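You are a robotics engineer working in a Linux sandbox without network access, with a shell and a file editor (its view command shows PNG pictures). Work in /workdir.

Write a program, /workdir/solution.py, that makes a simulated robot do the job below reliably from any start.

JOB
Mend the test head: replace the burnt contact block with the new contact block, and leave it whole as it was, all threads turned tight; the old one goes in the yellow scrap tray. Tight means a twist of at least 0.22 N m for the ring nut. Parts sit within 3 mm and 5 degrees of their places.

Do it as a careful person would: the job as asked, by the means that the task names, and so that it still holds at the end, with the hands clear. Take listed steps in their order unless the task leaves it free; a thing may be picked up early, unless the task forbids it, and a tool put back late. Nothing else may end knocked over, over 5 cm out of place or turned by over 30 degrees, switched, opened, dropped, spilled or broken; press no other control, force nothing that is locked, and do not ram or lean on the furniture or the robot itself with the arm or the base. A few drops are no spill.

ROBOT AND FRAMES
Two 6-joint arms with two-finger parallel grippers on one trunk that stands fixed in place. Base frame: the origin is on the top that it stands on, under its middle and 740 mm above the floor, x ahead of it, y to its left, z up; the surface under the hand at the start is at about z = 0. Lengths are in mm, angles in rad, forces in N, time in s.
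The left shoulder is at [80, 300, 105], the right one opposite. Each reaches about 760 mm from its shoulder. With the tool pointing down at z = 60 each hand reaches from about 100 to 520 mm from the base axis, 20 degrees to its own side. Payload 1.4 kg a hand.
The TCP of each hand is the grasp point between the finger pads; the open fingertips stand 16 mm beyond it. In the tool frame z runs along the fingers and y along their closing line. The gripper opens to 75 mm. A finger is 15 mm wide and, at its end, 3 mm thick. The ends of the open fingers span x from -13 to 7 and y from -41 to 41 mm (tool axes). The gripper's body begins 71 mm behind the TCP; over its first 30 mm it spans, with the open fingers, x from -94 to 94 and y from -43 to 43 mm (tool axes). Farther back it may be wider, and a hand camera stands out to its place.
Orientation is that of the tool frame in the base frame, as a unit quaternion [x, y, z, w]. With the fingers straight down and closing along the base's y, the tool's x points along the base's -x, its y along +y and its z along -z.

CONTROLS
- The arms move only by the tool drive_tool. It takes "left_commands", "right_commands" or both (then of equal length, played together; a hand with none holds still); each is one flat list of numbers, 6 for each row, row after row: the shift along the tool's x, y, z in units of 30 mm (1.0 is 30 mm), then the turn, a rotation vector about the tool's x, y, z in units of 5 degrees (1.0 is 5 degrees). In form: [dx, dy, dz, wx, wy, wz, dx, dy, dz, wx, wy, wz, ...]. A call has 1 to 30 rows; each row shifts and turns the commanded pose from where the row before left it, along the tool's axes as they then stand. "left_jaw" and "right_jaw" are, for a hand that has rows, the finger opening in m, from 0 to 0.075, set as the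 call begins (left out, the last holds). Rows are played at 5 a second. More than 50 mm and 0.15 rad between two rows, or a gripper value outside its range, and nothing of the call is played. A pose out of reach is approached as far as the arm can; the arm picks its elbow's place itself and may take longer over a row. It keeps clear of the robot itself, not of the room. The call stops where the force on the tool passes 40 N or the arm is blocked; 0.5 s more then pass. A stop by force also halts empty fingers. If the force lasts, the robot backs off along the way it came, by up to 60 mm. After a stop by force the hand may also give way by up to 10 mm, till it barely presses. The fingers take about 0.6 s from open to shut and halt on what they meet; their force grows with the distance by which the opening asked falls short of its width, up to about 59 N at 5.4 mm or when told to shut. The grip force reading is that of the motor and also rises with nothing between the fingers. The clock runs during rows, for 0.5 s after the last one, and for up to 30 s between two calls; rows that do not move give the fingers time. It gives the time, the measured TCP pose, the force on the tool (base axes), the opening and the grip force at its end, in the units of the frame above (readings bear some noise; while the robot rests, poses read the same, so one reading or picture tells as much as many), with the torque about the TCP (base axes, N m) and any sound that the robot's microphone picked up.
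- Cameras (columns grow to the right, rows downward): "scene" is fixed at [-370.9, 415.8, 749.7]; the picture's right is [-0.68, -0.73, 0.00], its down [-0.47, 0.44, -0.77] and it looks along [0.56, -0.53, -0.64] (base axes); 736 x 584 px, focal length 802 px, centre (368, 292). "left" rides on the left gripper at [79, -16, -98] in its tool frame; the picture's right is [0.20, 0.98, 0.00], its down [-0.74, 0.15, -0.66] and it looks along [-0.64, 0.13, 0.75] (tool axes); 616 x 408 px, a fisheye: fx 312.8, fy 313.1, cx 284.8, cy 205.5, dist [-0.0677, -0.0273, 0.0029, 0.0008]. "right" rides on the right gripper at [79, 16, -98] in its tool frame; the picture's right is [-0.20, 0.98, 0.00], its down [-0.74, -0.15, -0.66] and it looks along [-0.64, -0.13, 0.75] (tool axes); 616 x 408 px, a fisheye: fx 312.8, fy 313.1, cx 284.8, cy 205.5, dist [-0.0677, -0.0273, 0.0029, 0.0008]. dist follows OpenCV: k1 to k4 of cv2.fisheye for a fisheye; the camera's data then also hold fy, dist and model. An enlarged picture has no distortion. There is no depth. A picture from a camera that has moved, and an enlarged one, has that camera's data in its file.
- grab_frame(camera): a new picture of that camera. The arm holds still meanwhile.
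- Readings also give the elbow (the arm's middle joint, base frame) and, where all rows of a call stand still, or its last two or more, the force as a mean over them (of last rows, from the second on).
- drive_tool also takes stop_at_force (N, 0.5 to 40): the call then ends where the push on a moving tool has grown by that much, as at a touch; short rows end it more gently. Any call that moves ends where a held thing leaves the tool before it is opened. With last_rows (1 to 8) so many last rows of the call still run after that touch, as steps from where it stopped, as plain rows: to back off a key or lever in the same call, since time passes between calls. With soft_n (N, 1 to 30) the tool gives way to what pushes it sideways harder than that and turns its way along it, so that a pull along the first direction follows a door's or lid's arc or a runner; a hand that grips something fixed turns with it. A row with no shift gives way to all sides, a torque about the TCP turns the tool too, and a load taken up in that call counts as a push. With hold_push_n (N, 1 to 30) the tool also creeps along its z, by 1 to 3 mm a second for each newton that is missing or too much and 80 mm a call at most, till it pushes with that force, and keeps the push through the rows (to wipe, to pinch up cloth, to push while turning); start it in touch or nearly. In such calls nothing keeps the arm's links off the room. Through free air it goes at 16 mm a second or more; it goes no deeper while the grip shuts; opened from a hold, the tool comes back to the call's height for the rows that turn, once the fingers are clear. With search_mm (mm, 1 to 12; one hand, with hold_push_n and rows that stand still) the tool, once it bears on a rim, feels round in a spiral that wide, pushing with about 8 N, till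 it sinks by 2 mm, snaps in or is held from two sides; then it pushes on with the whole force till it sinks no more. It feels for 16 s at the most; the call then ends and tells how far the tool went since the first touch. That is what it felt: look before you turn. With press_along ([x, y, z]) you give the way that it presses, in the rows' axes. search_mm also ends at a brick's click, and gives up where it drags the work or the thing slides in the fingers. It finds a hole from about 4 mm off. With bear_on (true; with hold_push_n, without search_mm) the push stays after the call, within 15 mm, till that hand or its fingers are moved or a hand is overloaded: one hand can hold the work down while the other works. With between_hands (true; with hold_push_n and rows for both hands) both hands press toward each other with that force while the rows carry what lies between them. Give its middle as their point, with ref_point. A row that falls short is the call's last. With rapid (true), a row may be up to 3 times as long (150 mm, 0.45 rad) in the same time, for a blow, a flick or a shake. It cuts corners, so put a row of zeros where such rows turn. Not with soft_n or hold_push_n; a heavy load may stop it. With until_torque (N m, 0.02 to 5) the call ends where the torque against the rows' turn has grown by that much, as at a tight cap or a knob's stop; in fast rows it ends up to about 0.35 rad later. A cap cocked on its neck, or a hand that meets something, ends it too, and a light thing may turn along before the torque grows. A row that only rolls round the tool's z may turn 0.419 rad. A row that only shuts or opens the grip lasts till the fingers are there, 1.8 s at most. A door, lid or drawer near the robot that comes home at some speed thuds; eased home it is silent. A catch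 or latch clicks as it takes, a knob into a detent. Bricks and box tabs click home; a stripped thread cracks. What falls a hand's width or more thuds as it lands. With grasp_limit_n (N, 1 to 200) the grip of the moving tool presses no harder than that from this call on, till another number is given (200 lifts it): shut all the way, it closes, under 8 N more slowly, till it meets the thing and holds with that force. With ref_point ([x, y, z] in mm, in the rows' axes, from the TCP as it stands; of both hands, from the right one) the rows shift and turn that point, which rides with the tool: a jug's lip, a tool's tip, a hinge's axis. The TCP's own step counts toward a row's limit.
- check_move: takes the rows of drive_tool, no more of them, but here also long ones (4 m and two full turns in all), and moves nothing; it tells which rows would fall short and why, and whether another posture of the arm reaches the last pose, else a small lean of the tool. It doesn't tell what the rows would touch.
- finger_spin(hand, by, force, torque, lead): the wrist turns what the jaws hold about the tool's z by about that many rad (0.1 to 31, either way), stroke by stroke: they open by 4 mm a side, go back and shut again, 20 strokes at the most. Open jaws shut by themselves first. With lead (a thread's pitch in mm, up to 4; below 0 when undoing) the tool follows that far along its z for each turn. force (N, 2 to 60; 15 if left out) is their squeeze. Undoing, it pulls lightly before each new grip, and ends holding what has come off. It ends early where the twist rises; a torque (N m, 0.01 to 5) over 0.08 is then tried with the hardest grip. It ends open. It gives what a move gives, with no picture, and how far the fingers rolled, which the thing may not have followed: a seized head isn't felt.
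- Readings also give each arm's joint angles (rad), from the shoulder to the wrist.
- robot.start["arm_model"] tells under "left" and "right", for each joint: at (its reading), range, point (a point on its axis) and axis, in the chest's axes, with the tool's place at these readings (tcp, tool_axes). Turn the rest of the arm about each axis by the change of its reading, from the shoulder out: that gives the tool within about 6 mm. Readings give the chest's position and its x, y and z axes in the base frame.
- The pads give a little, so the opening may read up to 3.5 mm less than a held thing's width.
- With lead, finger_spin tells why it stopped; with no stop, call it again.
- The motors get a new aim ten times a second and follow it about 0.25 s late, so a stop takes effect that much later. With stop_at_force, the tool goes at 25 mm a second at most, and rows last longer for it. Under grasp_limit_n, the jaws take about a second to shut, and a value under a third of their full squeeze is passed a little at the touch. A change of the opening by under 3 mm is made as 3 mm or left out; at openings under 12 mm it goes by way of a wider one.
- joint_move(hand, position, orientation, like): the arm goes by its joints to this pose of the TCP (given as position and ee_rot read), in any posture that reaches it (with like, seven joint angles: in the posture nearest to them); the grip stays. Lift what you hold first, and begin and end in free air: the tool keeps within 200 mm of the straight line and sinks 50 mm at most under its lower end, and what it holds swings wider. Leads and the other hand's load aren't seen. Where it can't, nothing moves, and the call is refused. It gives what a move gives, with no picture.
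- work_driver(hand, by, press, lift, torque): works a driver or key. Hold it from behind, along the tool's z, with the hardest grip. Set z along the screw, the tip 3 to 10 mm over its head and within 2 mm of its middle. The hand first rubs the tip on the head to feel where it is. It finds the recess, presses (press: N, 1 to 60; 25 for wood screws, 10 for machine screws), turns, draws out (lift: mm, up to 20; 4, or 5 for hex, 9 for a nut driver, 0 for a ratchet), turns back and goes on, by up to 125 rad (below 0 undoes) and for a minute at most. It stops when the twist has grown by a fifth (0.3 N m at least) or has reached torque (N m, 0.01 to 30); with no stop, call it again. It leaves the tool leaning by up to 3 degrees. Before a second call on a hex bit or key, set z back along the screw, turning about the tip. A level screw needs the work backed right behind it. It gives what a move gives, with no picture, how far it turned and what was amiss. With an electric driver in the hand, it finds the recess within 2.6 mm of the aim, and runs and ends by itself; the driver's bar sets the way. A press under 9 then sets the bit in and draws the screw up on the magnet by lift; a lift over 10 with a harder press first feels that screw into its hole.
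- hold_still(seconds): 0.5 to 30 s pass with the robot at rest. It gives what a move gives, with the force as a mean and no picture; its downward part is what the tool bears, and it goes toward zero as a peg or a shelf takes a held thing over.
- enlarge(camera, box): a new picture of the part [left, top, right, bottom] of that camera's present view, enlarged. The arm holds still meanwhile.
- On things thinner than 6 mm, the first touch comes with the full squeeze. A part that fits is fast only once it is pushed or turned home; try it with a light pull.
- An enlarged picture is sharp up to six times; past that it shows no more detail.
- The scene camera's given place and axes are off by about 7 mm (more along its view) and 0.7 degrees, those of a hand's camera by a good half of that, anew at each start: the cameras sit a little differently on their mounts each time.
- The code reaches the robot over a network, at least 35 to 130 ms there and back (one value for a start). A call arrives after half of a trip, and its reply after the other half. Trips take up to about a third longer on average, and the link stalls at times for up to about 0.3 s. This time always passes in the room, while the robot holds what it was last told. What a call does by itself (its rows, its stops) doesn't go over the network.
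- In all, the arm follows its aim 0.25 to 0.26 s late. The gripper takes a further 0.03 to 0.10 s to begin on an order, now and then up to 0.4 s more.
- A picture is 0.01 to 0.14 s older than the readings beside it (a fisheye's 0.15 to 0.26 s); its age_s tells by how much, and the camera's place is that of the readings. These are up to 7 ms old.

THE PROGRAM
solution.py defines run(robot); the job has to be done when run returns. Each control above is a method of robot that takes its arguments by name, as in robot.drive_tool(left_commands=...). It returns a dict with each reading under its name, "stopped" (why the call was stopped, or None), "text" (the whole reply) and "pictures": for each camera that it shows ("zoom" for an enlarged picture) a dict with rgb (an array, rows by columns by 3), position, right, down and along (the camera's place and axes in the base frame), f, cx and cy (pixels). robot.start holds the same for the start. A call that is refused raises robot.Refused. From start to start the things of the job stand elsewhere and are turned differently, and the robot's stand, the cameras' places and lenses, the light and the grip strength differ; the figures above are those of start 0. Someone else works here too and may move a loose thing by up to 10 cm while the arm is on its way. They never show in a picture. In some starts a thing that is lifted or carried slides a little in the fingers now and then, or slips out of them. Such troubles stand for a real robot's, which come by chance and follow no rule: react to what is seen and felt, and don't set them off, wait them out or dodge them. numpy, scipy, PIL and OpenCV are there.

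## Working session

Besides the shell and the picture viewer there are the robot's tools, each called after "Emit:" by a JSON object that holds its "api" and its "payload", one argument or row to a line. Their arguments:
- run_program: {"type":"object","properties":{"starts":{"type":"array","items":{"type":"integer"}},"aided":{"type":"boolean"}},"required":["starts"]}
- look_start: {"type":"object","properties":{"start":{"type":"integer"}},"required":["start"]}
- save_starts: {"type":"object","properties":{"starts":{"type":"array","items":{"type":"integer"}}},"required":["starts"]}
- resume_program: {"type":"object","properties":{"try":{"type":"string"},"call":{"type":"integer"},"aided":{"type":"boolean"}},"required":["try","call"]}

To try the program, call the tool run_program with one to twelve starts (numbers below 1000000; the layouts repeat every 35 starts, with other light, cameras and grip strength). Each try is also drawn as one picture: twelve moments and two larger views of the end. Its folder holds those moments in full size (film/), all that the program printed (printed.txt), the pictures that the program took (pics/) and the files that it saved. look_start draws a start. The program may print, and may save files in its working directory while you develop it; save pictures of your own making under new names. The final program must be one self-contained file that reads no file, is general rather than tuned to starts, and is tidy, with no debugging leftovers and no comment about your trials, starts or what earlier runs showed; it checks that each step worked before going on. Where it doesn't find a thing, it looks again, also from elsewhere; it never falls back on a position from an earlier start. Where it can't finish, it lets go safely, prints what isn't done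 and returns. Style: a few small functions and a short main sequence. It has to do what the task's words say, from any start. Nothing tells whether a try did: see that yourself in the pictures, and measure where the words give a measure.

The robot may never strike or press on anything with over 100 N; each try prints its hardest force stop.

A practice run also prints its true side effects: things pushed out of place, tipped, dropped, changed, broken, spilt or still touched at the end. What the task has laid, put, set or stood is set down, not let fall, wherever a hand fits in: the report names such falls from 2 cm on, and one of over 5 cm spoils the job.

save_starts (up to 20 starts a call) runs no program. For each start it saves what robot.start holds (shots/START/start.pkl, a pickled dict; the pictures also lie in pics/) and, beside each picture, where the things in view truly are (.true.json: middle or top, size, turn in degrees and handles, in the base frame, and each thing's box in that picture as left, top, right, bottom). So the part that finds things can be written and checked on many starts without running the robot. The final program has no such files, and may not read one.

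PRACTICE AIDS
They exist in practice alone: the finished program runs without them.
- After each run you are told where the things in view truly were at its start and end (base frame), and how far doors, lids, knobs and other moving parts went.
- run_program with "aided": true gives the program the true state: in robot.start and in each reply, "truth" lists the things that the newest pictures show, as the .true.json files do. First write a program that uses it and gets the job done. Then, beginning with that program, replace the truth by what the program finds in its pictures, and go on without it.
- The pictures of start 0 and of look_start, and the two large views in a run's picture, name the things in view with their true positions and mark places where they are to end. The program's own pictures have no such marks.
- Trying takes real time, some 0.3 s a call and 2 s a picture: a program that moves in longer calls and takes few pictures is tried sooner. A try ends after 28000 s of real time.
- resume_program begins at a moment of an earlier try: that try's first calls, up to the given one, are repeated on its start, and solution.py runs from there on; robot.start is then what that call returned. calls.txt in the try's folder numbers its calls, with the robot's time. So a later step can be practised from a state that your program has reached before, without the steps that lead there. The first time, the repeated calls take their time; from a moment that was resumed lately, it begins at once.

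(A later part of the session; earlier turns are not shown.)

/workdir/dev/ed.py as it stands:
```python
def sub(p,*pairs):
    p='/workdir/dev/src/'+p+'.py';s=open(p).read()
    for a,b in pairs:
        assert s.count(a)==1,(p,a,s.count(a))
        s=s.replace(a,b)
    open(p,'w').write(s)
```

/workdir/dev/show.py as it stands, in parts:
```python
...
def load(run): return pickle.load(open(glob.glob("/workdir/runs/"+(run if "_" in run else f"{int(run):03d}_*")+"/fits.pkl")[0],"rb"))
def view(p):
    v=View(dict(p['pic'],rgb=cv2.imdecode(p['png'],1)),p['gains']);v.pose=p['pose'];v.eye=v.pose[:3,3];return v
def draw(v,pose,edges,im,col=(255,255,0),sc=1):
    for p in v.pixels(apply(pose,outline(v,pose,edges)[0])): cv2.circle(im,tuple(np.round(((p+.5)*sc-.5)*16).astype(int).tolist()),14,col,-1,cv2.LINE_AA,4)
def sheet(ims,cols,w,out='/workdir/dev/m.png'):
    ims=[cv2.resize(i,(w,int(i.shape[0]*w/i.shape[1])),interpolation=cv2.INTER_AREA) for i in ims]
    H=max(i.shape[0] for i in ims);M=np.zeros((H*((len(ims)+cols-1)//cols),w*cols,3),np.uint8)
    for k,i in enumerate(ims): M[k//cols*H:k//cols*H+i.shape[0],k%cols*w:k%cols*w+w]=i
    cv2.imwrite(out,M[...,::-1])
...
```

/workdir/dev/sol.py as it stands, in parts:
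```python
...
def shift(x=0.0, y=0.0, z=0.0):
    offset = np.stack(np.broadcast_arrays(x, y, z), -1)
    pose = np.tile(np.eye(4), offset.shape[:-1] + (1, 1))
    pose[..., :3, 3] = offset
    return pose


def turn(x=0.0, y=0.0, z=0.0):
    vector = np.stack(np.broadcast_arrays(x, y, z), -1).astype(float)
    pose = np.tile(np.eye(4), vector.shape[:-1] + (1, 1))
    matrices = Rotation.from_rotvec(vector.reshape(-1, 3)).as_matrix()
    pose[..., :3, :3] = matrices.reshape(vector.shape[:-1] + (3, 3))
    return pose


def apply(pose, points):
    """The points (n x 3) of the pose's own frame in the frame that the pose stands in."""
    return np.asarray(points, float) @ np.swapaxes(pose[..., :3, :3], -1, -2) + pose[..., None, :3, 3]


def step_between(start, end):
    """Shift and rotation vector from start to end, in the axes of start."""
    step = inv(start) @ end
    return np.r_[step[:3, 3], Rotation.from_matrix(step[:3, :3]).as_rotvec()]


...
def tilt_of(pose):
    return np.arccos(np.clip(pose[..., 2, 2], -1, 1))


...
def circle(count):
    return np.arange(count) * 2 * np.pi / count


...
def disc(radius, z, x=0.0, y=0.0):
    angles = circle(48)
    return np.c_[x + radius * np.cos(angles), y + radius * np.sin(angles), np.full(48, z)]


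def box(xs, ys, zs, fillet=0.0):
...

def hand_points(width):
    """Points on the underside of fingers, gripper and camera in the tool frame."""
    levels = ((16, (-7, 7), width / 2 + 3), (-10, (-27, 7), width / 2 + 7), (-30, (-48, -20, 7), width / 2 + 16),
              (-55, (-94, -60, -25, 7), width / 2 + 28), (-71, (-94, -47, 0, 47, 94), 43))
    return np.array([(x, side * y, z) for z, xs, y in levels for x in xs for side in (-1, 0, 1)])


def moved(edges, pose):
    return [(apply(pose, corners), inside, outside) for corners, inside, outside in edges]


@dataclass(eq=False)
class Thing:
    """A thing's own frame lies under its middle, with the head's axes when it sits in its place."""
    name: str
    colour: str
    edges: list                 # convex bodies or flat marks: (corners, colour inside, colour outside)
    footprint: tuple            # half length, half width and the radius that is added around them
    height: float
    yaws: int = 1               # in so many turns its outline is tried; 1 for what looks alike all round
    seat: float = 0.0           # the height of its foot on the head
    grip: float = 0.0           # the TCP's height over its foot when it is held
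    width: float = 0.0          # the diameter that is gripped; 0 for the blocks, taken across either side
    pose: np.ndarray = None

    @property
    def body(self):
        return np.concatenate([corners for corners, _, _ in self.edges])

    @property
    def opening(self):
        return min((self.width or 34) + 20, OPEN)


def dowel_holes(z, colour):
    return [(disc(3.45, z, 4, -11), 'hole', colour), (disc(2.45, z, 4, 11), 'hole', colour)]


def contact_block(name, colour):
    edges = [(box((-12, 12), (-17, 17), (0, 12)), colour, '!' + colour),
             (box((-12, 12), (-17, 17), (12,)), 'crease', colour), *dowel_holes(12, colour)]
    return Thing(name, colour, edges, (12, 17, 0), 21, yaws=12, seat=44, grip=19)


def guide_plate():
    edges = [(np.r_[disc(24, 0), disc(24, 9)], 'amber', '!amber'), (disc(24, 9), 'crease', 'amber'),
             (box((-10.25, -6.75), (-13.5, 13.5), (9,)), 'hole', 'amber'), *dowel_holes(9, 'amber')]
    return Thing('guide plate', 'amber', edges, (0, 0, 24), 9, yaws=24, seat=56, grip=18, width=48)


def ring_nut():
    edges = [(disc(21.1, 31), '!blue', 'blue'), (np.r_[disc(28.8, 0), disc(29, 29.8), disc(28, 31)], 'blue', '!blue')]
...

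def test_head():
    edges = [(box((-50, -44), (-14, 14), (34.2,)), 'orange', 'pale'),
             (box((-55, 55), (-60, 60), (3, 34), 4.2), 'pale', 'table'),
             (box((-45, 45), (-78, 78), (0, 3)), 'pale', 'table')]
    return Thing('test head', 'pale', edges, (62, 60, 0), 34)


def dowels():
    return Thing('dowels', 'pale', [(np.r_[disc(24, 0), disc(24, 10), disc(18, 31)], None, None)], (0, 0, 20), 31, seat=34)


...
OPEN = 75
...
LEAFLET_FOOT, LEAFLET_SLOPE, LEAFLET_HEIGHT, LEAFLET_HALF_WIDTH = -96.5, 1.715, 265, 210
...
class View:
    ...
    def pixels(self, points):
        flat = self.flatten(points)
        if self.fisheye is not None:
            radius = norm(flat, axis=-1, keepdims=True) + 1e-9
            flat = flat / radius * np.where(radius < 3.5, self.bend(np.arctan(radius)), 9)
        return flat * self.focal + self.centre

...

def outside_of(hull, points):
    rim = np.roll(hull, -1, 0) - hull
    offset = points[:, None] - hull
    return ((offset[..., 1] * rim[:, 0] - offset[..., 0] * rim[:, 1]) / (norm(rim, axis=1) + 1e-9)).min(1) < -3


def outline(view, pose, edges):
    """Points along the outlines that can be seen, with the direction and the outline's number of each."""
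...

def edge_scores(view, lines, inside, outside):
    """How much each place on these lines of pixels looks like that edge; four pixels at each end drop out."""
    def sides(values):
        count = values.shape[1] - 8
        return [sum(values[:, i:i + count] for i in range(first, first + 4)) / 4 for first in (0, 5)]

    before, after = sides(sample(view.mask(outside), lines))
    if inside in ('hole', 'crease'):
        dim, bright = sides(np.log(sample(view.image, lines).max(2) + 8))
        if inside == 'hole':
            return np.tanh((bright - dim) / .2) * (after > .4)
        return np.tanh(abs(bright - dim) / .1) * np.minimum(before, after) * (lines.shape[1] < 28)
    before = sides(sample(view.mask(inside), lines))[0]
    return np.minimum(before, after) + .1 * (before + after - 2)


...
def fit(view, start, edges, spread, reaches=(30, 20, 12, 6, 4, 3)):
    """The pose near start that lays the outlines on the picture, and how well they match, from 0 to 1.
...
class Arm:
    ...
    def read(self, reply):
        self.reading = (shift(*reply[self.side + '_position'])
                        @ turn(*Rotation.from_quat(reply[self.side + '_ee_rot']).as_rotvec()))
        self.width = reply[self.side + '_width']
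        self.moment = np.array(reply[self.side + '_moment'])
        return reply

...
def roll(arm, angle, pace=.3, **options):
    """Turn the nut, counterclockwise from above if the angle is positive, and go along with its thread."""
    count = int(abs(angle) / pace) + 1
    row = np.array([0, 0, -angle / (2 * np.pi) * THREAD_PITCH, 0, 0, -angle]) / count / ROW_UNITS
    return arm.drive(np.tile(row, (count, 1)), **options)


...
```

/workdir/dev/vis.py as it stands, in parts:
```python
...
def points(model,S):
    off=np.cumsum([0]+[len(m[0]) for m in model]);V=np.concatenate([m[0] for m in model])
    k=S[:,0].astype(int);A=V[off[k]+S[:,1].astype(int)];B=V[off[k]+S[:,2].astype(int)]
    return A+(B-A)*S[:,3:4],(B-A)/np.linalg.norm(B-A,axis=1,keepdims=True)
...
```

```bash
cd /workdir/runs; grep -E "leaflet|travel|lower|grasp|==" 023_start0/log.txt | cut -c1-130 | head -70; ls 023_start0/film
```

```text
[0 0] == 0 find the parts (real 0s, checks 0)
[0 0] leaflet [435.  30.   0.] y12.6 t0.0
[15 14] leaflet [435.  30.   0.] y12.6 t0.0
[17 20]   travel right [132.8 -56.7 141.2] y72.8 t0.3 miss [4.  0.3 1.2] cost 0.8 rank 0
[19 21] == 1 take off the dust hood (real 36s, checks 3)
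[20 21]  grasp dust hood right [ 0.  0. 62.] y60.0 t0.0 21
[23 25]   travel right [109.6 -34.2 128.8] y59.9 t1.0 miss [-0.1  2.2 -2.5] cost 0.0 rank 0
[34 39]   travel right [ 258.8 -138.5  110.9] y-29.7 t0.0 miss [-0.7 -0.8  2.1] cost 2.1 rank 0
[39 44]   lower True [ 260.2 -139.3    3.3] y-89.9 t0.2 [0.8, 0.6, 1.1]
[41 47] == 2 take off the ring nut (real 76s, checks 6)
[42 47]  grasp ring nut right [ 0.  0. 30.] y30.0 t0.0 58
[45 52]   travel right [107.7 -31.1 108.4] y29.1 t0.3 miss [1.2 0.4 2.9] cost 0.0 rank 0
[116 144]   travel right [240.6 -36.8  87.9] y120.1 t1.4 miss [ 3.1  1.7 11.7] cost 4.2 rank 0
[120 148]   lower True [240.1 -42.4   3.1] y90.0 t0.4 [0.1, 0.2, -1.5]
[122 151] == 3 take off the guide plate (real 245s, checks 11)
[123 151]  grasp guide plate right [ 0.  0. 18.] y45.0 t0.0 48
[126 156]   travel right [112.6 -29.6 116.2] y45.4 t0.8 miss [3.8 1.6 3. ] cost 0.0 rank 0
[137 171]   travel right [ 239.  -499.2   59.2] y14.5 t0.5 miss [ 0.4 -2.7 -4.1] cost 4.4 rank 0
[141 175]   lower True [ 239.7 -500.2    7.9] y-29.9 t0.4 [1.0, -0.8, 0.6]
[143 178] == 4 scrap the burnt block (real 285s, checks 14)
[145 178]  grasp burnt contact block right [ 0.  0. 19.] y90.0 t0.0 24
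[148 185]   travel right [106.2 -29.6 100.2] y89.7 t0.1 miss [0.2 0.8 0.2] cost 0.0 rank 0
[159 202]   travel right [ 279.1 -343.5   82.9] y-59.2 t1.2 miss [-1.2  0.3  0.4] cost 0.2 rank 0
[163 208]   travel right [ 259.4 -329.9   71. ] y49.8 t3.9 miss [ 1.5 -1.  -0.5] cost 0.3 rank 0
[167 213]   lower True [ 263.1 -330.9    4.2] y-39.3 t2.9 [0.3, -0.4, -1.3]
[172 218] == 5 put on the new contact block (real 342s, checks 19)
[176 227]   travel left [191.8 123.9  97.4] y-53.0 t0.2 miss [0.3 0.9 2.4] cost 0.4 rank 0
[180 228]  grasp new contact block left [ 0.  0. 19.] y-90.0 t0.0 24
[183 233]   travel left [190.2 143.2  53. ] y33.6 t3.1 miss [-0.8 -0.6  0.6] cost 0.0 rank 0
[192 248]   travel left [108.5 -32.1 110.7] y-89.8 t0.7 miss [ 0.2 -2.3  5.7] cost 3.1 rank 0
[201 259]   lower True [138.1 -41.3  42.3] y-2.3 t0.3 [-0.4, 0.5, -0.5]
[205 262] == 6 put on the guide plate (real 419s, checks 25)
[209 271]   travel right [ 240.3 -500.7  101.3] y-47.8 t0.5 miss [ 0.8 -0.1  4.1] cost 0.3 rank 0
[213 272]  grasp guide plate right [ 0.  0. 18.] y60.0 t0.0 48
[216 278]   travel right [ 237.5 -503.6   54. ] y29.8 t2.1 miss [ 1.3  0.7 -3.5] cost 0.0 rank 0
[228 294]   travel right [136.5 -43.3 101.4] y58.2 t0.2 miss [-2.6  1.   1.3] cost 0.9 rank 0
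[237 304]   lower True [106.9 -31.3  59.6] y-0.3 t0.3 [-0.7, 0.4, 0.3]
[241 308] == 7 put on the ring nut (real 485s, checks 31)
[243 310]   travel right [240.2 -43.8 106. ] y54.7 t0.8 miss [-1.   0.9  7.1] cost 0.4 rank 0
[247 311]  grasp ring nut right [ 0.  0. 30.] y45.0 t0.0 58
[250 317]   travel right [244.2 -42.4  64. ] y134.6 t1.0 miss [ 0.5  1.9 -1.7] cost 0.0 rank 0
[260 330]   travel right [111.  -28.1 121.3] y30.1 t0.6 miss [ 4.9 -1.7  3. ] cost 4.3 rank 0
[269 340]   lower True [108.6 -30.4  47.6] y-15.4 t0.3 [-1.1, 1.4, -0.2]
[335 439] == 8 put on the dust hood (real 719s, checks 38)
[337 442]   travel right [ 258.9 -140.   104.6] y38.3 t0.6 miss [-1.4 -0.3  5. ] cost 0.3 rank 0
[341 443]  grasp dust hood right [ 0.  0. 62.] y60.0 t0.0 21
[344 448]   travel right [ 208.5 -151.8   96.5] y-29.5 t1.2 miss [-0.7 -2.2 -1.5] cost 0.0 rank 0
[356 463]   travel right [109.4 -33.1 151.4] y59.1 t0.6 miss [-1.   0.6  3. ] cost 1.7 rank 0
[365 474]   lower True [106.7 -33.8  37.2] y-0.3 t0.3 [-0.3, -1.2, -1.5]
00_0s.png
01_20s.png
02_44s.png
03_76s.png
04_99s.png
05_124s.png
06_156s.png
07_195s.png
08_248s.png
09_330s.png
10_410s.png
11_484s.png
```

View /workdir/runs/023_start0/film.png

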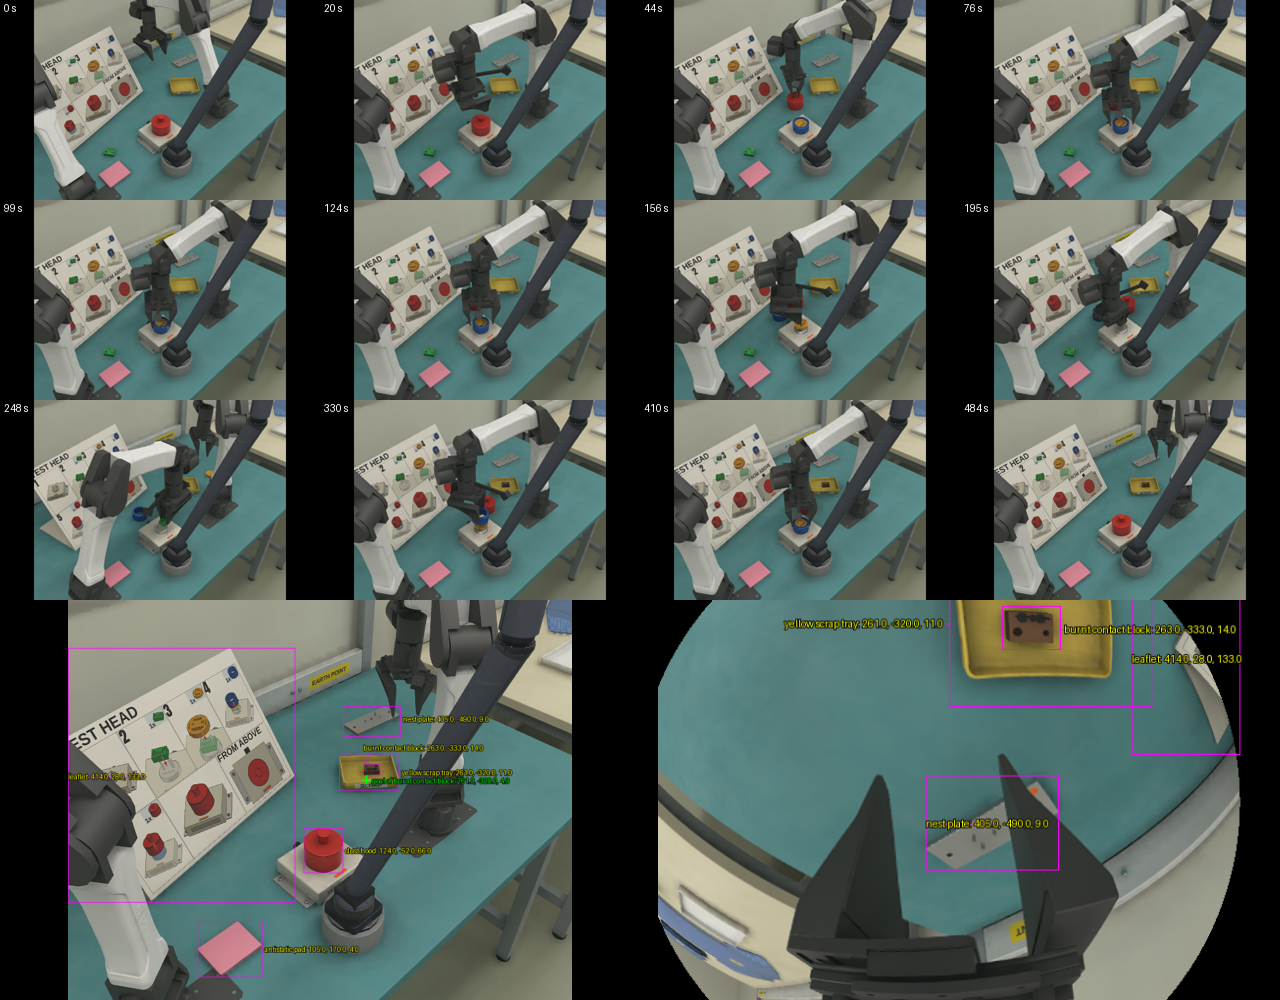

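```bash
cd /workdir/runs; python3 - <<'E'
import cv2,glob,numpy as np
fs=sorted(glob.glob('023_start0/film/*.png'));g=[cv2.imread(f,0).astype(np.float32) for f in fs];print(g[0].shape)
h,w=g[0].shape;s=w/736
t=g[0][int(150*s):int(260*s),int(70*s):int(200*s)]
for f,i in zip(fs,g):
    r=cv2.matchTemplate(i,t,cv2.TM_CCOEFF_NORMED);print(f[-12:],cv2.minMaxLoc(r)[1::2])
E
head -12 023_start0/calls.txt | cut -c1-200; python3 - <<'E'
import json,pickle,numpy as np
for s in range(35):
    d=pickle.load(open(f'/workdir/shots/{s}/start.pkl','rb'));th={}
    for c in ['scene','left','right']:
        for t in json.load(open(f'/workdir/shots/{s}/pics/000_{c}.true.json'))['things']:
            if 'centre' in t: th.setdefault(t['name'].split()[0],t)
    L=th['leaflet'];a=np.radians(L['yaw']+90);R=np.array([[np.cos(a),-np.sin(a)],[np.sin(a),np.cos(a)]])
    print(s,[((np.array(d[k+'_position'][:2])-L['centre'][:2])@R).round().astype(int).tolist()+[round(d[k+'_position'][2])] for k in('left','right')],end=' | ' if s%3<2 else '\n')
print(L)
E
```

```text
(400, 640)
lm/00_0s.png (1.0, (60, 130))
m/01_20s.png (0.7865233421325684, (60, 130))
m/02_44s.png (0.7860429883003235, (60, 130))
m/03_76s.png (0.7850468754768372, (60, 130))
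m/04_99s.png (0.7851722240447998, (60, 130))
/05_124s.png (0.7852336764335632, (60, 130))
/06_156s.png (0.7854915261268616, (60, 130))
/07_195s.png (0.7856881022453308, (60, 130))
/08_248s.png (0.7304621934890747, (36, 159))
/09_330s.png (0.7263272404670715, (45, 282))
/10_410s.png (0.7249614596366882, (45, 282))
/11_484s.png (0.729491114616394, (423, 150))
1 2.4 s drive_tool
2 3.6 s drive_tool
3 3.7 s check_move
4 6.7 s drive_tool
5 7.8 s hold_still
6 7.8 s enlarge
7 9.1 s hold_still
8 9.1 s grab_frame
9 9.2 s check_move
10 11.8 s drive_tool
11 12.9 s hold_still
12 13.0 s enlarge
0 [[34, 244, 109], [-87, -340, 120]] | 1 [[-12, 327, 119], [-124, -255, 124]] | 2 [[-124, 304, 122], [-170, -293, 123]]
3 [[-123, 208, 141], [3, -378, 120]] | 4 [[-120, 107, 128], [-57, -490, 120]] | 5 [[-136, 212, 118], [19, -359, 121]]
6 [[-169, 213, 147], [74, -336, 123]] | 7 [[-135, 229, 107], [-52, -358, 120]] | 8 [[-171, 559, 116], [-107, 47, 122]]
9 [[-150, 188, 148], [-16, -396, 121]] | 10 [[-171, 237, 116], [-16, -334, 121]] | 11 [[-152, 287, 117], [0, -289, 126]]
12 [[-137, 46, 149], [-211, -551, 120]] | 13 [[-47, 300, 115], [-77, -291, 120]] | 14 [[-93, 228, 118], [-191, -363, 120]]
15 [[-141, 167, 116], [24, -401, 121]] | 16 [[-81, 430, 121], [-140, -166, 126]] | 17 [[-157, 192, 128], [58, -368, 124]]
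18 [[-28, 314, 113], [-150, -266, 120]] | 19 [[-161, 119, 126], [-48, -468, 121]] | 20 [[-168, 180, 132], [-116, -417, 121]]
21 [[-30, 446, 108], [-172, -136, 125]] | 22 [[-39, 448, 125], [-142, -143, 127]] | 23 [[-116, -29, 135], [-150, -577, 121]]
24 [[108, 565, 113], [-163, 32, 126]] | 25 [[-103, 180, 124], [-157, -334, 122]] | 26 [[-51, 328, 114], [-111, -261, 120]]
27 [[-176, 383, 120], [-131, -214, 126]] | 28 [[-37, 385, 115], [-110, -202, 120]] | 29 [[-207, 509, 118], [-117, -1, 124]]
30 [[-108, 203, 121], [84, -364, 122]] | 31 [[-125, 277, 132], [-169, -321, 121]] | 32 [[-155, 243, 130], [-157, -357, 124]]
33 [[35, 262, 120], [-145, -305, 124]] | 34 [[-141, 29, 139], [-37, -562, 121]] | {'name': 'leaflet', 'centre': [444.0, 265.0, 133.0], 'size': [420.0, 193.0, 265.0], 'yaw': -91.0, 'tilt': 0, 'foot_top_z': [0.0, 265.0], 'box': [327, 182, 518, 361]}
```

```bash
cd /workdir; cat > solution.py <<'E'
import sys; sys.path.insert(0,'/workdir/dev')
import wrap
def run(robot): robot.hold_still(seconds=6)
E
```

```text
(no output)
```

Emit:
{"api": "run_program", "payload": {
  "starts": [0]
}}

```text
start 0: the program ran to its end; ended at 7 s after 1 calls; force stops 0; side effects: none; picture: runs/028_start0/film.png
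truly, at the start (base frame, mm): new contact block middle [186.0, 132.0, 10.0], turned 36.0 degrees; dust hood middle [125.0, -50.0, 66.0], turned -90.0 degrees; yellow scrap tray top [261.0, -320.0, 4.0], turned -129.0 degrees; yellow scrap tray middle [261.0, -320.0, 11.0], turned -129.0 degrees; nest plate middle [405.0, -490.0, 9.0], turned -96.0 degrees; leaflet middle [413.0, 54.0, 133.0], turned -78.0 degrees; antistatic pad middle [105.0, 170.0, 4.0], turned -90.0 degrees
truly, at the end (base frame, mm): new contact block middle [186.0, 132.0, 10.0], turned 36.0 degrees; dust hood middle [125.0, -50.0, 66.0], turned -90.0 degrees; yellow scrap tray top [261.0, -320.0, 4.0], turned -129.0 degrees; yellow scrap tray middle [261.0, -320.0, 11.0], turned -129.0 degrees; nest plate middle [405.0, -490.0, 9.0], turned -96.0 degrees; leaflet middle [413.0, 54.0, 133.0], turned -78.0 degrees; antistatic pad middle [105.0, 170.0, 4.0], turned -90.0 degrees
```

```bash
cd /workdir/dev; cat > t12.py <<'E'
from show import *
import json
def truth(s):
    th={}
    for c in ['scene','left','right']:
        for t in json.load(open(f'../shots/{s}/pics/000_{c}.true.json'))['things']:
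            if 'centre' in t: th.setdefault(t['name'].split()[0],t)
    return th
def lpose(s): t=truth(s)['leaflet'];return shift(*t['centre'][:2])@turn(z=np.radians(t['yaw']+90))
BOARD=[(np.array([(LEAFLET_FOOT+z/LEAFLET_SLOPE,y,z) for z in (0,LEAFLET_HEIGHT) for y in (-210,210)]),'pale','table')]
if __name__=='__main__':
    PICS,F=load('023_start0');ims=[]
    for i in (1,2,4,6,7):
        v=view(PICS[i]);im=np.clip(v.image*1.15,0,255).astype(np.uint8)
        draw(v,lpose(0),BOARD,im,(255,0,0));draw(v,shift(435,30)@turn(z=.22),BOARD,im);ims.append(im)
    sheet(ims,3,440)
E
python3 t12.py
```

```text
(no output)
```

View /workdir/dev/m.png

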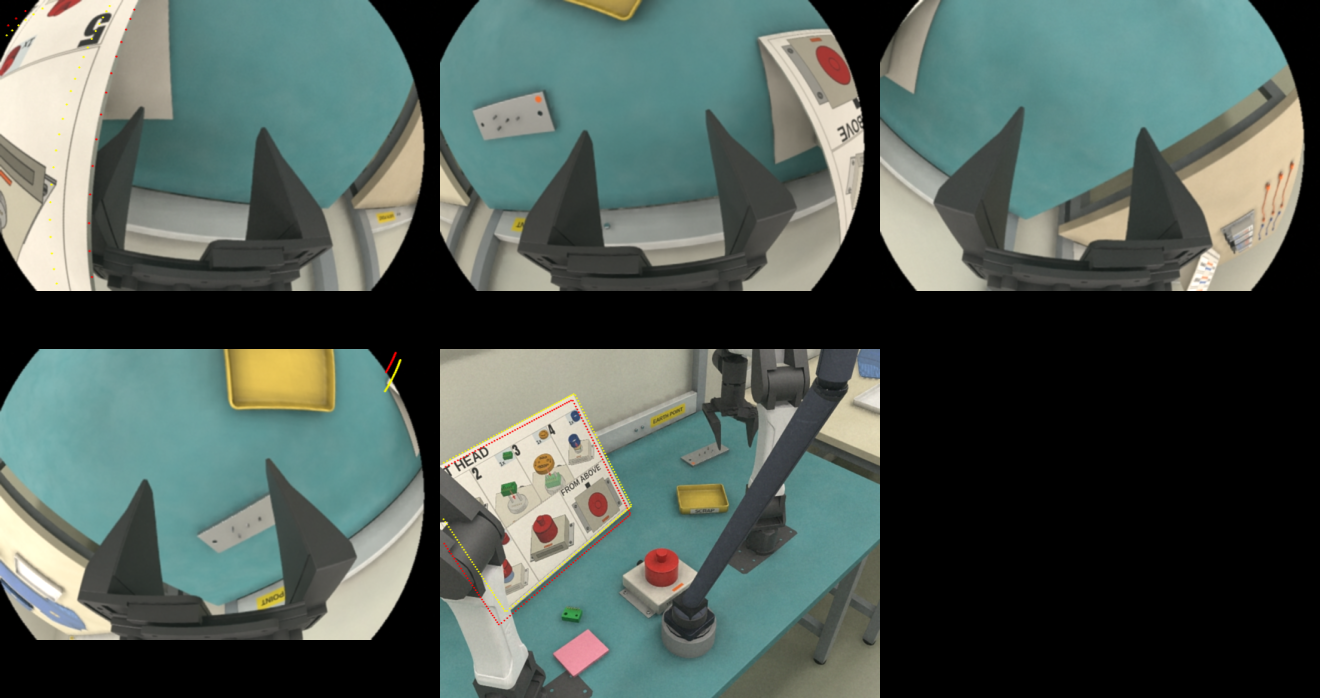

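```bash
cd /workdir/runs; for s in 0 21 34 27 8 13 25 30; do echo $s $(grep "grasp dust" 023_start$s/log.txt | awk '{print $6,$(NF-2)}'); done; grep -E "spot ring|grip" 023_start4/log.txt | cut -c1-100 | sed -n 1,60p | awk '{print $3,$4,$(NF-2),$(NF-1),$NF}' | tr '\n' ';'
```

```text
0 right y60.0 right y60.0
21 right y105.0 right y105.0
34 left y30.0 left y30.0
27 right y0.0 right y0.0
8 right y-30.0 right y-30.0
13 left y-120.0 left y-120.0
25 left y-90.0 left y-105.0
30 right y150.0 right y150.0
grip [-0.1 t0.9 m0.95 #10;spot ring t1.6 m0.70 #13;grip [-0.3 t14.2 m0.66 #14;grip [ t0.2 m0.97 #16;grip [-0.1 t1.1 m0.92 #18;grip [-0.3 t0.7 m0.57 #19;grip [-0.4 t0.5 m0.89 #23;grip [-0.6 t0.4 m0.95 #24;grip [-0.5 t0.3 m0.95 #25;grip [-0.8 t0.1 m0.80 #29;grip [-1.3 t0.1 m0.65 #30;grip [-0.9 t0.2 m0.70 #31;spot ring t2.5 m0.75 #34;spot ring t1.5 m0.56 #38;spot ring t0.3 m0.56 #40;grip [ t9.7 m0.59 #41;grip [ t10.0 m0.44 #42;grip [ t10.0 m0.32 #43;grip [ t17.4 m0.45 #44;grip [ t18.1 m0.50 #45;spot ring t0.4 m0.55 #47;grip [-4.8 t9.3 m0.56 #48;grip [-4.5 t10.1 m0.44 #49;grip [-4.9 t14.3 m0.45 #50;grip [-4.9 t14.3 m0.38 #51;grip [-1.3 t17.0 m0.46 #52;spot ring t2.0 m0.57 #54;grip [-3.5 t8.3 m0.60 #55;grip [-2.8 t8.7 m0.44 #56;grip [-3.5 t12.6 m0.49 #57;grip [-3.6 t13.2 m0.47 #58;grip [-4.4 t16.8 m0.43 #59;grip [-4.4 t16.8 m0.31 #60;grip [-1.8 t18.7 m0.46 #61;spot ring t2.5 m0.56 #63;grip [-3.3 t8.8 m0.59 #64;grip [-3.3 t8.9 m0.47 #65;grip [-4.2 t17.0 m0.41 #66;grip [-4.3 t17.6 m0.43 #67;grip [-4.3 t17.6 m0.36 #68;grip [-4.3 t17.6 m0.00 #69;spot ring t2.3 m0.55 #73;grip [-2.7 t9.1 m0.56 #74;grip [-2.2 t9.2 m0.44 #75;grip [-2.3 t9.6 m0.41 #76;grip [-2.7 t12.2 m0.57 #77;
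```

```bash
cd /workdir/dev; grep -E "dust|head|seat" ../runs/023_start30/log.txt | cut -c1-150 | sed -n '1,4p;$p'; sed -n '/== 8/,$p' ../runs/023_start30/log.txt | cut -c1-150; cat > crop.py <<'E'
"""crop.py RUN colour cols width id...  crops round the fitted thing"""
from show import *
def crop(v,pose,edges,size=260,pad=1.35,lines=True):
    px=v.pixels(apply(pose,np.concatenate([e[0] for e in edges])));c=(px.min(0)+px.max(0))/2;h=(px.max(0)-px.min(0)).max()/2*pad+4;sc=size/2/h
    im=cv2.warpAffine(np.clip(v.image*1.3,0,255).astype(np.uint8),np.array([[sc,0,size/2-c[0]*sc],[0,sc,size/2-c[1]*sc]]),(size,size),flags=cv2.INTER_CUBIC)
    if lines:
        for p in (v.pixels(apply(pose,outline(v,pose,edges)[0]))-c)*sc+size/2: cv2.circle(im,tuple(np.round(p*16).astype(int).tolist()),18,(255,255,0),-1,cv2.LINE_AA,4)
    return im
if __name__=='__main__':
    PICS,FITS=load(sys.argv[1]);ims=[]
    for i in map(int,sys.argv[5:]):
        v=view(PICS[i]);f=max([f for f in FITS if f['id']==i and any(sys.argv[2] in e[1:] for e in f['edges'])],key=lambda f:f['match']);v.screens=f['screens']
        im=crop(v,f['pose'],f['edges'],int(sys.argv[4]));cv2.putText(im,f"#{i} {f['match']:.2f}",(3,15),0,.5,(255,255,255),1);ims.append(im)
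    sheet(ims,int(sys.argv[3]),int(sys.argv[4]))
E
python3 crop.py 023_start4 blue 4 280 13 14 34 38 40 41 42 47
```

```text
[19 21]   head [179.9 -56.    1.3] y1.4 t0.0 m0.93 #8 lean [-0.6  1.2] 
[19 21] == 1 take off the dust hood (real 39s, checks 3)
[20 21]  grasp dust hood right [ 0.  0. 62.] y150.0 t0.0 21
[25 27]   head [179.9 -54.7   1.4] y1.7 t0.0 m0.84 #9 lean [-0.7  1.3] 
The test head is mended.
[339 464] == 8 put on the dust hood (real 707s, checks 59)
[341 469]   travel right [ 292.6 -418.7   97.5] y-26.5 t0.6 miss [-4.5  1.7 -0.5] cost 0.4 rank 0
[345 470]  grasp dust hood right [ 0.  0. 62.] y150.0 t0.0 21
[348 477]   travel right [ 314.5 -345.7   94.4] y59.2 t1.3 miss [1.7 3.2 0.1] cost 0.0 rank 0
[350 478]   spot dust hood True [ 312.2 -348.8   -1. ] y-90.0 t1.2 m0.94 #42
[356 486]   closed 20.7 [ 0.5 -0.4 61.2] y149.9 t0.3
[359 491]   travel right [180.7 -57.9 150.5] y150.7 t0.6 miss [-0.2 -1.3  2.3] cost 0.9 rank 0
[361 492]   grip [ 1.5 -0.2 61.4] y149.9 t0.1 m0.99 #43
[361 492]   head [180.9 -54.3   1. ] y1.5 t0.0 m0.83 #43 lean [-0.7  1.5] held [-1.8 -3.1 88. ] y-0.8 t0.3
[364 496]   grip [ 1.5  0.  61.1] y149.9 t0.3 m0.90 #44
[364 496]   head [181.4 -55.2   1.5] y1.4 t0.0 m0.77 #44 lean [-0.2  1.3] held [ 1.6  0.7 74.9] y0.5 t0.7
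[367 500]   grip [ 1.6  0.2 61.3] y149.9 t0.1 m0.92 #45
[367 500]   head [180.4 -55.7   2. ] y1.5 t0.0 m0.75 #45 lean [-0.2  0.9] held [-0.   0.2 61.6] y0.1 t0.5
[368 502]   lower True [179.7 -57.2  35.8] y1.6 t0.6 [-0.4, -0.6, 0.1]
[372 506]   head [180.4 -56.1   2.4] y1.4 t0.0 m0.77 #46 lean [-0.2  1. ] 
[372 506]  seat ok dust hood [-0.5 -2.1 -0.4] y-0.0 t0.4 m0.90 #46
The test head is mended.
[376 516] end real 775s cpu 12s
```

View /workdir/dev/m.png

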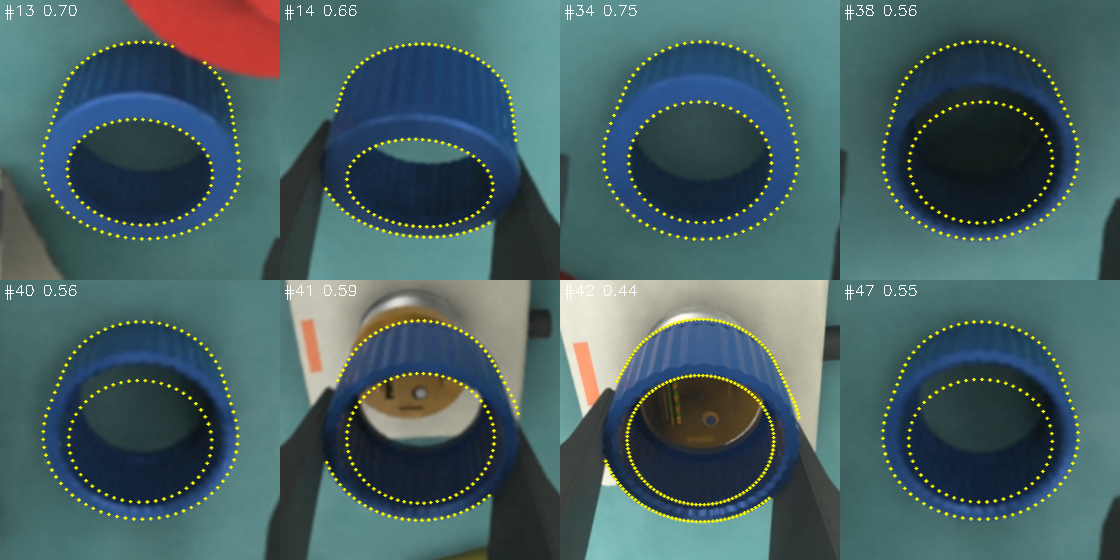

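```bash
cd /workdir/dev; cp -r src src_v2; cp sol.py sol_v2.py; python3 - <<'E'
from ed import sub
import re
s=open('src/a_head.py').read()
a=s.index('def hand_points');b=s.index('def moved')
s=s[:a]+'''def hand_points(width):
    """Points on the underside of fingers, gripper and camera in the tool frame."""
    levels = ((16, (-6, 6), width / 2 + 3), (-10, (-27, 7), width / 2 + 7), (-30, (-48, -20, 7), width / 2 + 16),
              (-55, (-94, -60, -25, 7), width / 2 + 28), (-71, (-94, -47, 0, 47), 43), (-84, (94,), 43))
    return np.array([(x, side * y, z) for z, xs, y in levels for x in xs for side in (-1, 0, 1)])


def hand_balls(width, outward):
    """The hand as balls: their middles in the tool frame and their radii."""
    finger = [(-3, -4, 3, 16), (-5, 4, -29, 18), (-1, 14, -63, 17), (-67, 2, -59, 33)]
    return np.array([(x, side * (y + width / 2), z, radius) for x, y, z, radius in finger for side in (-1, 1)]
                    + [(81, -20 * outward, -98, 22), (-40, 0, -104, 45)])


'''+s[b:]
a=s.index('@dataclass');b=s.index('def test_head')
s=s[:a]+'''@dataclass(eq=False)
class Thing:
    """A thing's own frame lies under its middle, with the head's axes when it sits in its place."""
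    name: str
    colour: str
    edges: list                 # convex bodies or flat marks: (corners, colour inside, colour outside)
    footprint: tuple            # half length, half width and the radius that is added around them
    height: float
    yaws: int = 1               # in so many turns its outline is tried; 1 for what looks alike all round
    seat: float = 0.0           # the height of its foot on the head
    waist: float = 0.0          # the height over its foot at which it is gripped
    width: float = 0.0          # the diameter that is gripped; 0 for the blocks, taken across either side
    falls: tuple = ()           # the turns that lay it on its other faces
    pose: np.ndarray = None

    @property
    def body(self):
        return np.concatenate([corners for corners, _, _ in self.edges])

    @property
    def middle(self):
        return apply(self.pose, [(0, 0, self.height / 2)])[0]

    @property
    def upright(self):
        return tilt_of(self.pose) < .5

    @property
    def opening(self):
        return min((self.width or 34) + 20, OPEN)

    def lowest(self, poses):
        return apply(poses, self.body)[..., 2].min(-1)


UPSIDE_DOWN, ON_ITS_SIDE = turn(x=np.pi), turn(x=np.pi / 2)


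def faces(outline, height, colour, slot=()):
    """The marks on the bottom and the top of a part that goes on the dowels."""
    holes = [disc(3.45, 0, 4, -11), disc(2.45, 0, 4, 11), *slot]
    marks = [(outline, 'crease', colour)] + [(hole, 'hole', colour) for hole in holes]
    return marks + moved(marks, shift(z=height))


def contact_block(name, colour):
    edges = [(box((-12, 12), (-17, 17), (0, 12)), colour, '!' + colour),
             *faces(box((-12, 12), (-17, 17), (0,)), 12, colour)]
    falls = (UPSIDE_DOWN, *ON_ITS_SIDE @ turn(z=circle(4)))
    return Thing(name, colour, edges, (12, 17, 0), 21, yaws=12, seat=44, waist=6, falls=falls)


def guide_plate():
    edges = [(np.r_[disc(24, 0), disc(24, 9)], 'amber', '!amber'),
             *faces(disc(24, 0), 9, 'amber', [box((-10.25, -6.75), (-13.5, 13.5), (0,))])]
    return Thing('guide plate', 'amber', edges, (0, 0, 24), 9, yaws=24, seat=56, waist=4.5, width=48,
                 falls=(UPSIDE_DOWN,))


def ring_nut():
    edges = [(disc(21.1, 31), '!blue', 'blue'), (disc(21.1, 27), '!blue', 'blue'), (disc(25, 0), '!blue', 'blue'),
             (np.r_[disc(28.8, 0), disc(29, 29.8), disc(28, 31)], 'blue', '!blue')]
    return Thing('ring nut', 'blue', edges, (0, 0, 29), 31, seat=38.2, waist=18, width=58,
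                 falls=(UPSIDE_DOWN, ON_ITS_SIDE))


def dust_hood():
    edges = [(np.r_[disc(10.5, 42.6), disc(10.5, 64), disc(10, 64.5)], 'red', '!red'),
             (np.r_[disc(34, 0), disc(34, 41.6), disc(33, 42.6)], 'red', '!red')]
    return Thing('dust hood', 'red', edges, (0, 0, 34), 65, seat=34, waist=54, width=21, falls=(ON_ITS_SIDE,))


'''+s[b:]
open('src/a_head.py','w').write(s)
s=open('src/b_vision.py').read()
a=s.index('def outside_of');b=s.index('def edge_scores')
s=s[:a]+'''def depth_in(hull, points):
    """How far the points lie within the silhouette."""
    rim = np.roll(hull, -1, 0) - hull
    offset = points[:, None] - hull
    return ((offset[..., 1] * rim[:, 0] - offset[..., 0] * rim[:, 1]) / (norm(rim, axis=1) + 1e-9)).min(1)


def faces_away(mark, middle, eye):
    """Whether a flat mark on a body with that middle is turned away from the eye."""
    normal = np.cross(mark[1] - mark[0], mark[2] - mark[0])
    sight = (eye - mark[0]) / norm(eye - mark[0])
    return normal @ sight * np.sign(normal @ (mark[0] - middle)) < .2 * norm(normal)


def outline(view, pose, edges):
    """Points along the outlines that can be seen, with the direction and the outline's number of each."""
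    screens = [view.hull(body)[1] for body in view.screens]
    hulls = [view.hull(apply(pose, corners)) for corners, _, _ in edges]
    eye, found = apply(inv(pose), [view.eye])[0], []
    for number, ((corners, inside, outside), (order, hull)) in enumerate(zip(edges, hulls)):
        is_mark = inside in ('hole', 'crease')
        if is_mark and faces_away(corners, edges[0][0].mean(0), eye):
            continue
        sides = np.roll(hull, -1, 0) - hull
        ends = np.r_[0, np.cumsum(norm(sides, axis=1))]
        count = int(np.clip(ends[-1] / 5, 10, 250))
        along = np.interp((np.arange(count) + .5) / count * ends[-1], ends, np.arange(len(ends)))
        side, share = along.astype(int) % len(order), along[:, None] % 1
        places, visible = hull[side] + share * sides[side], np.full(count, True)
        for screen in screens:
            visible &= depth_in(screen, places) < -3
        for other, (_, *colours) in enumerate(edges):       # bodies of a colour merge, openings narrow each other
            if other != number and colours == [inside, outside] and not is_mark:
                depth = depth_in(hulls[other][1], places)
                visible &= depth > 0 if inside[0] == '!' else depth < -3
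        first, last = corners[order[side]], corners[np.roll(order, -1)[side]]
        direction = (last - first) / (norm(last - first, axis=1, keepdims=True) + 1e-9)
        found.append(np.c_[first + share * (last - first), direction, np.full(count, number)][visible])
    found = np.concatenate(found)
    pixels = view.pixels(apply(pose, found[:, :3]))
    found = found[((pixels > 4) & (pixels < np.array(view.image.shape[1::-1]) - 5)).all(1)]
    return found[:, :3], found[:, 3:6], found[:, 6].astype(int)


'''+s[b:]
open('src/b_vision.py','w').write(s)
sub('a_head',("[(np.r_[disc(24, 0), disc(24, 10), disc(18, 31)], None, None)]","[(np.r_[disc(24, 0), disc(24, 10), disc(18, 31)], 'pale', 'pale')]"))
E
./build.sh; cat > t13.py <<'E'
"""refit logged fits with the new models"""
from show import *
import sol_v2 as old
from collections import defaultdict
def kabsch(a,b):
    ca,cb=a.mean(0),b.mean(0);R=Rotation.align_vectors(b-cb,a-ca)[0].as_matrix();T=np.eye(4);T[:3,:3]=R;T[:3,3]=cb-R@ca;return T
M={'blue':(old.ring_nut(),ring_nut()),'red':(old.dust_hood(),dust_hood()),'amber':(old.guide_plate(),guide_plate()),'green':(old.contact_block('','green'),contact_block('','green'))}
def cases(runs,cols):
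    for run in runs:
        PICS,FITS=load(run);best={}
        for f in FITS:
            for c in cols:
                if any(e[1]==c for e in f['edges']) and len(f['edges'])==len(M[c][0].edges) and f['match']>best.get((f['id'],c),{'match':.3})['match']: best[f['id'],c]=f
        for (i,c),f in best.items():
            k=[n for n,e in enumerate(f['edges']) if e[1]==c][0];G=kabsch(M[c][0].edges[k][0],f['edges'][k][0]);v=view(PICS[i]);v.screens=f['screens']
            yield run,i,c,v,G,f
if __name__=='__main__':
    S=defaultdict(list)
    for run,i,c,v,G,f in cases([f'023_start{s}' for s in (0,13,21,25,27,30,34,8,4,24)],sys.argv[1].split(',')):
        t=M[c][1];held=norm(G-np.eye(4))>1e-3
        p,m=fit(v,f['pose'],moved(t.edges,G),f['spread'],(8,6,4,3,3))
        h=(12 if c=='green' else t.height)/2;flip=shift(z=h)@UPSIDE_DOWN@shift(z=-h)
        p2,m2=fit(v,f['pose'],moved(t.edges,G@flip),f['spread'] if held else (15,15,10,.2,.2,.3),(12,8,6,4,3,3))
        d=step_between(f['pose']@G,p@G);bad=(run=='023_start4' and c=='blue' and i>36) or (run=='023_start24' and c=='green' and 22<i<37)
        S[c,held,bad].append((f['match'],m,m2,m-m2,norm(d[:2]),d[2],np.degrees(norm(d[3:5]))))
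    np.set_printoptions(precision=2,suppress=True,linewidth=160)
    for k in sorted(S): print(k,len(S[k]),'old,new,flipped,diff,dxy,dz,dtilt');print(np.percentile(S[k],[0,50,100],axis=0))
E
python3 t13.py blue,red,amber,green
```

```text
('amber', np.False_, False) 18 old,new,flipped,diff,dxy,dz,dtilt
[[ 0.84  0.84  0.56  0.17  0.   -0.25  0.  ]
 [ 0.88  0.88  0.68  0.18  0.02 -0.02  0.05]
 [ 0.95  0.95  0.76  0.32  0.14  0.04  0.53]]
('amber', np.True_, False) 38 old,new,flipped,diff,dxy,dz,dtilt
[[ 0.63  0.62  0.32  0.26  0.   -0.09  0.  ]
 [ 0.86  0.86  0.55  0.3   0.01  0.    0.04]
 [ 1.    1.    0.74  0.35  0.07  0.07  0.37]]
('blue', np.False_, False) 31 old,new,flipped,diff,dxy,dz,dtilt
[[ 0.5   0.51  0.33 -0.27  0.01 -0.87  0.03]
 [ 0.77  0.92  0.63  0.28  0.1   0.04  0.25]
 [ 0.84  0.99  0.78  0.36  0.92  0.14  1.55]]
('blue', np.False_, True) 13 old,new,flipped,diff,dxy,dz,dtilt
[[ 0.45  0.37  0.72 -0.48  0.01 -0.77  0.06]
 [ 0.55  0.51  0.93 -0.41  0.07 -0.03  0.38]
 [ 0.57  0.64  0.99 -0.1   1.14  1.8   9.36]]
('blue', np.True_, False) 34 old,new,flipped,diff,dxy,dz,dtilt
[[ 0.66  0.64  0.4   0.21  0.   -0.06  0.  ]
 [ 0.74  0.82  0.49  0.28  0.05  0.01  0.08]
 [ 0.94  1.    0.59  0.5   0.24  0.34  0.4 ]]
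('blue', np.True_, True) 26 old,new,flipped,diff,dxy,dz,dtilt
[[ 0.31  0.29  0.38 -0.56  0.   -0.18  0.02]
 [ 0.45  0.44  0.71 -0.24  0.08 -0.    0.45]
 [ 0.6   0.63  0.96  0.08  1.45  0.92  5.2 ]]
('green', np.False_, False) 31 old,new,flipped,diff,dxy,dz,dtilt
[[ 0.83  0.78  0.4   0.12  0.   -1.68  0.01]
 [ 0.96  0.95  0.57  0.36  0.03 -0.01  0.14]
 [ 1.    1.    0.72  0.49  1.2   0.32  3.19]]
('green', np.False_, True) 2 old,new,flipped,diff,dxy,dz,dtilt
[[ 0.61  0.51  0.94 -0.43  0.48 -2.8   0.58]
 [ 0.68  0.63  0.97 -0.34  1.31 -1.22  5.  ]
 [ 0.75  0.75  1.   -0.25  2.14  0.36  9.41]]
('green', np.True_, False) 49 old,new,flipped,diff,dxy,dz,dtilt
[[ 0.59  0.59  0.31  0.22  0.   -0.26  0.01]
 [ 0.89  0.9   0.43  0.42  0.02  0.    0.09]
 [ 1.    1.    0.6   0.57  0.32  0.37  0.64]]
('green', np.True_, True) 12 old,new,flipped,diff,dxy,dz,dtilt
[[ 0.41  0.43  0.53 -0.45  0.02 -0.56  0.04]
 [ 0.51  0.52  0.88 -0.35  0.05  0.01  0.15]
 [ 0.54  0.54  0.96 -0.05  0.43  0.13  0.98]]
('red', np.False_, False) 24 old,new,flipped,diff,dxy,dz,dtilt
[[ 0.77  0.77  0.15 -0.02  0.   -0.01  0.  ]
 [ 0.91  0.91  0.91  0.    0.    0.    0.01]
 [ 1.    1.    1.    0.65  0.05  0.01  0.09]]
('red', np.True_, False) 35 old,new,flipped,diff,dxy,dz,dtilt
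[[ 0.83  0.82  0.2   0.19  0.   -0.01  0.  ]
 [ 0.99  0.99  0.25  0.7   0.01  0.    0.04]
 [ 1.    1.    0.81  0.76  0.07  0.03  0.28]]
```

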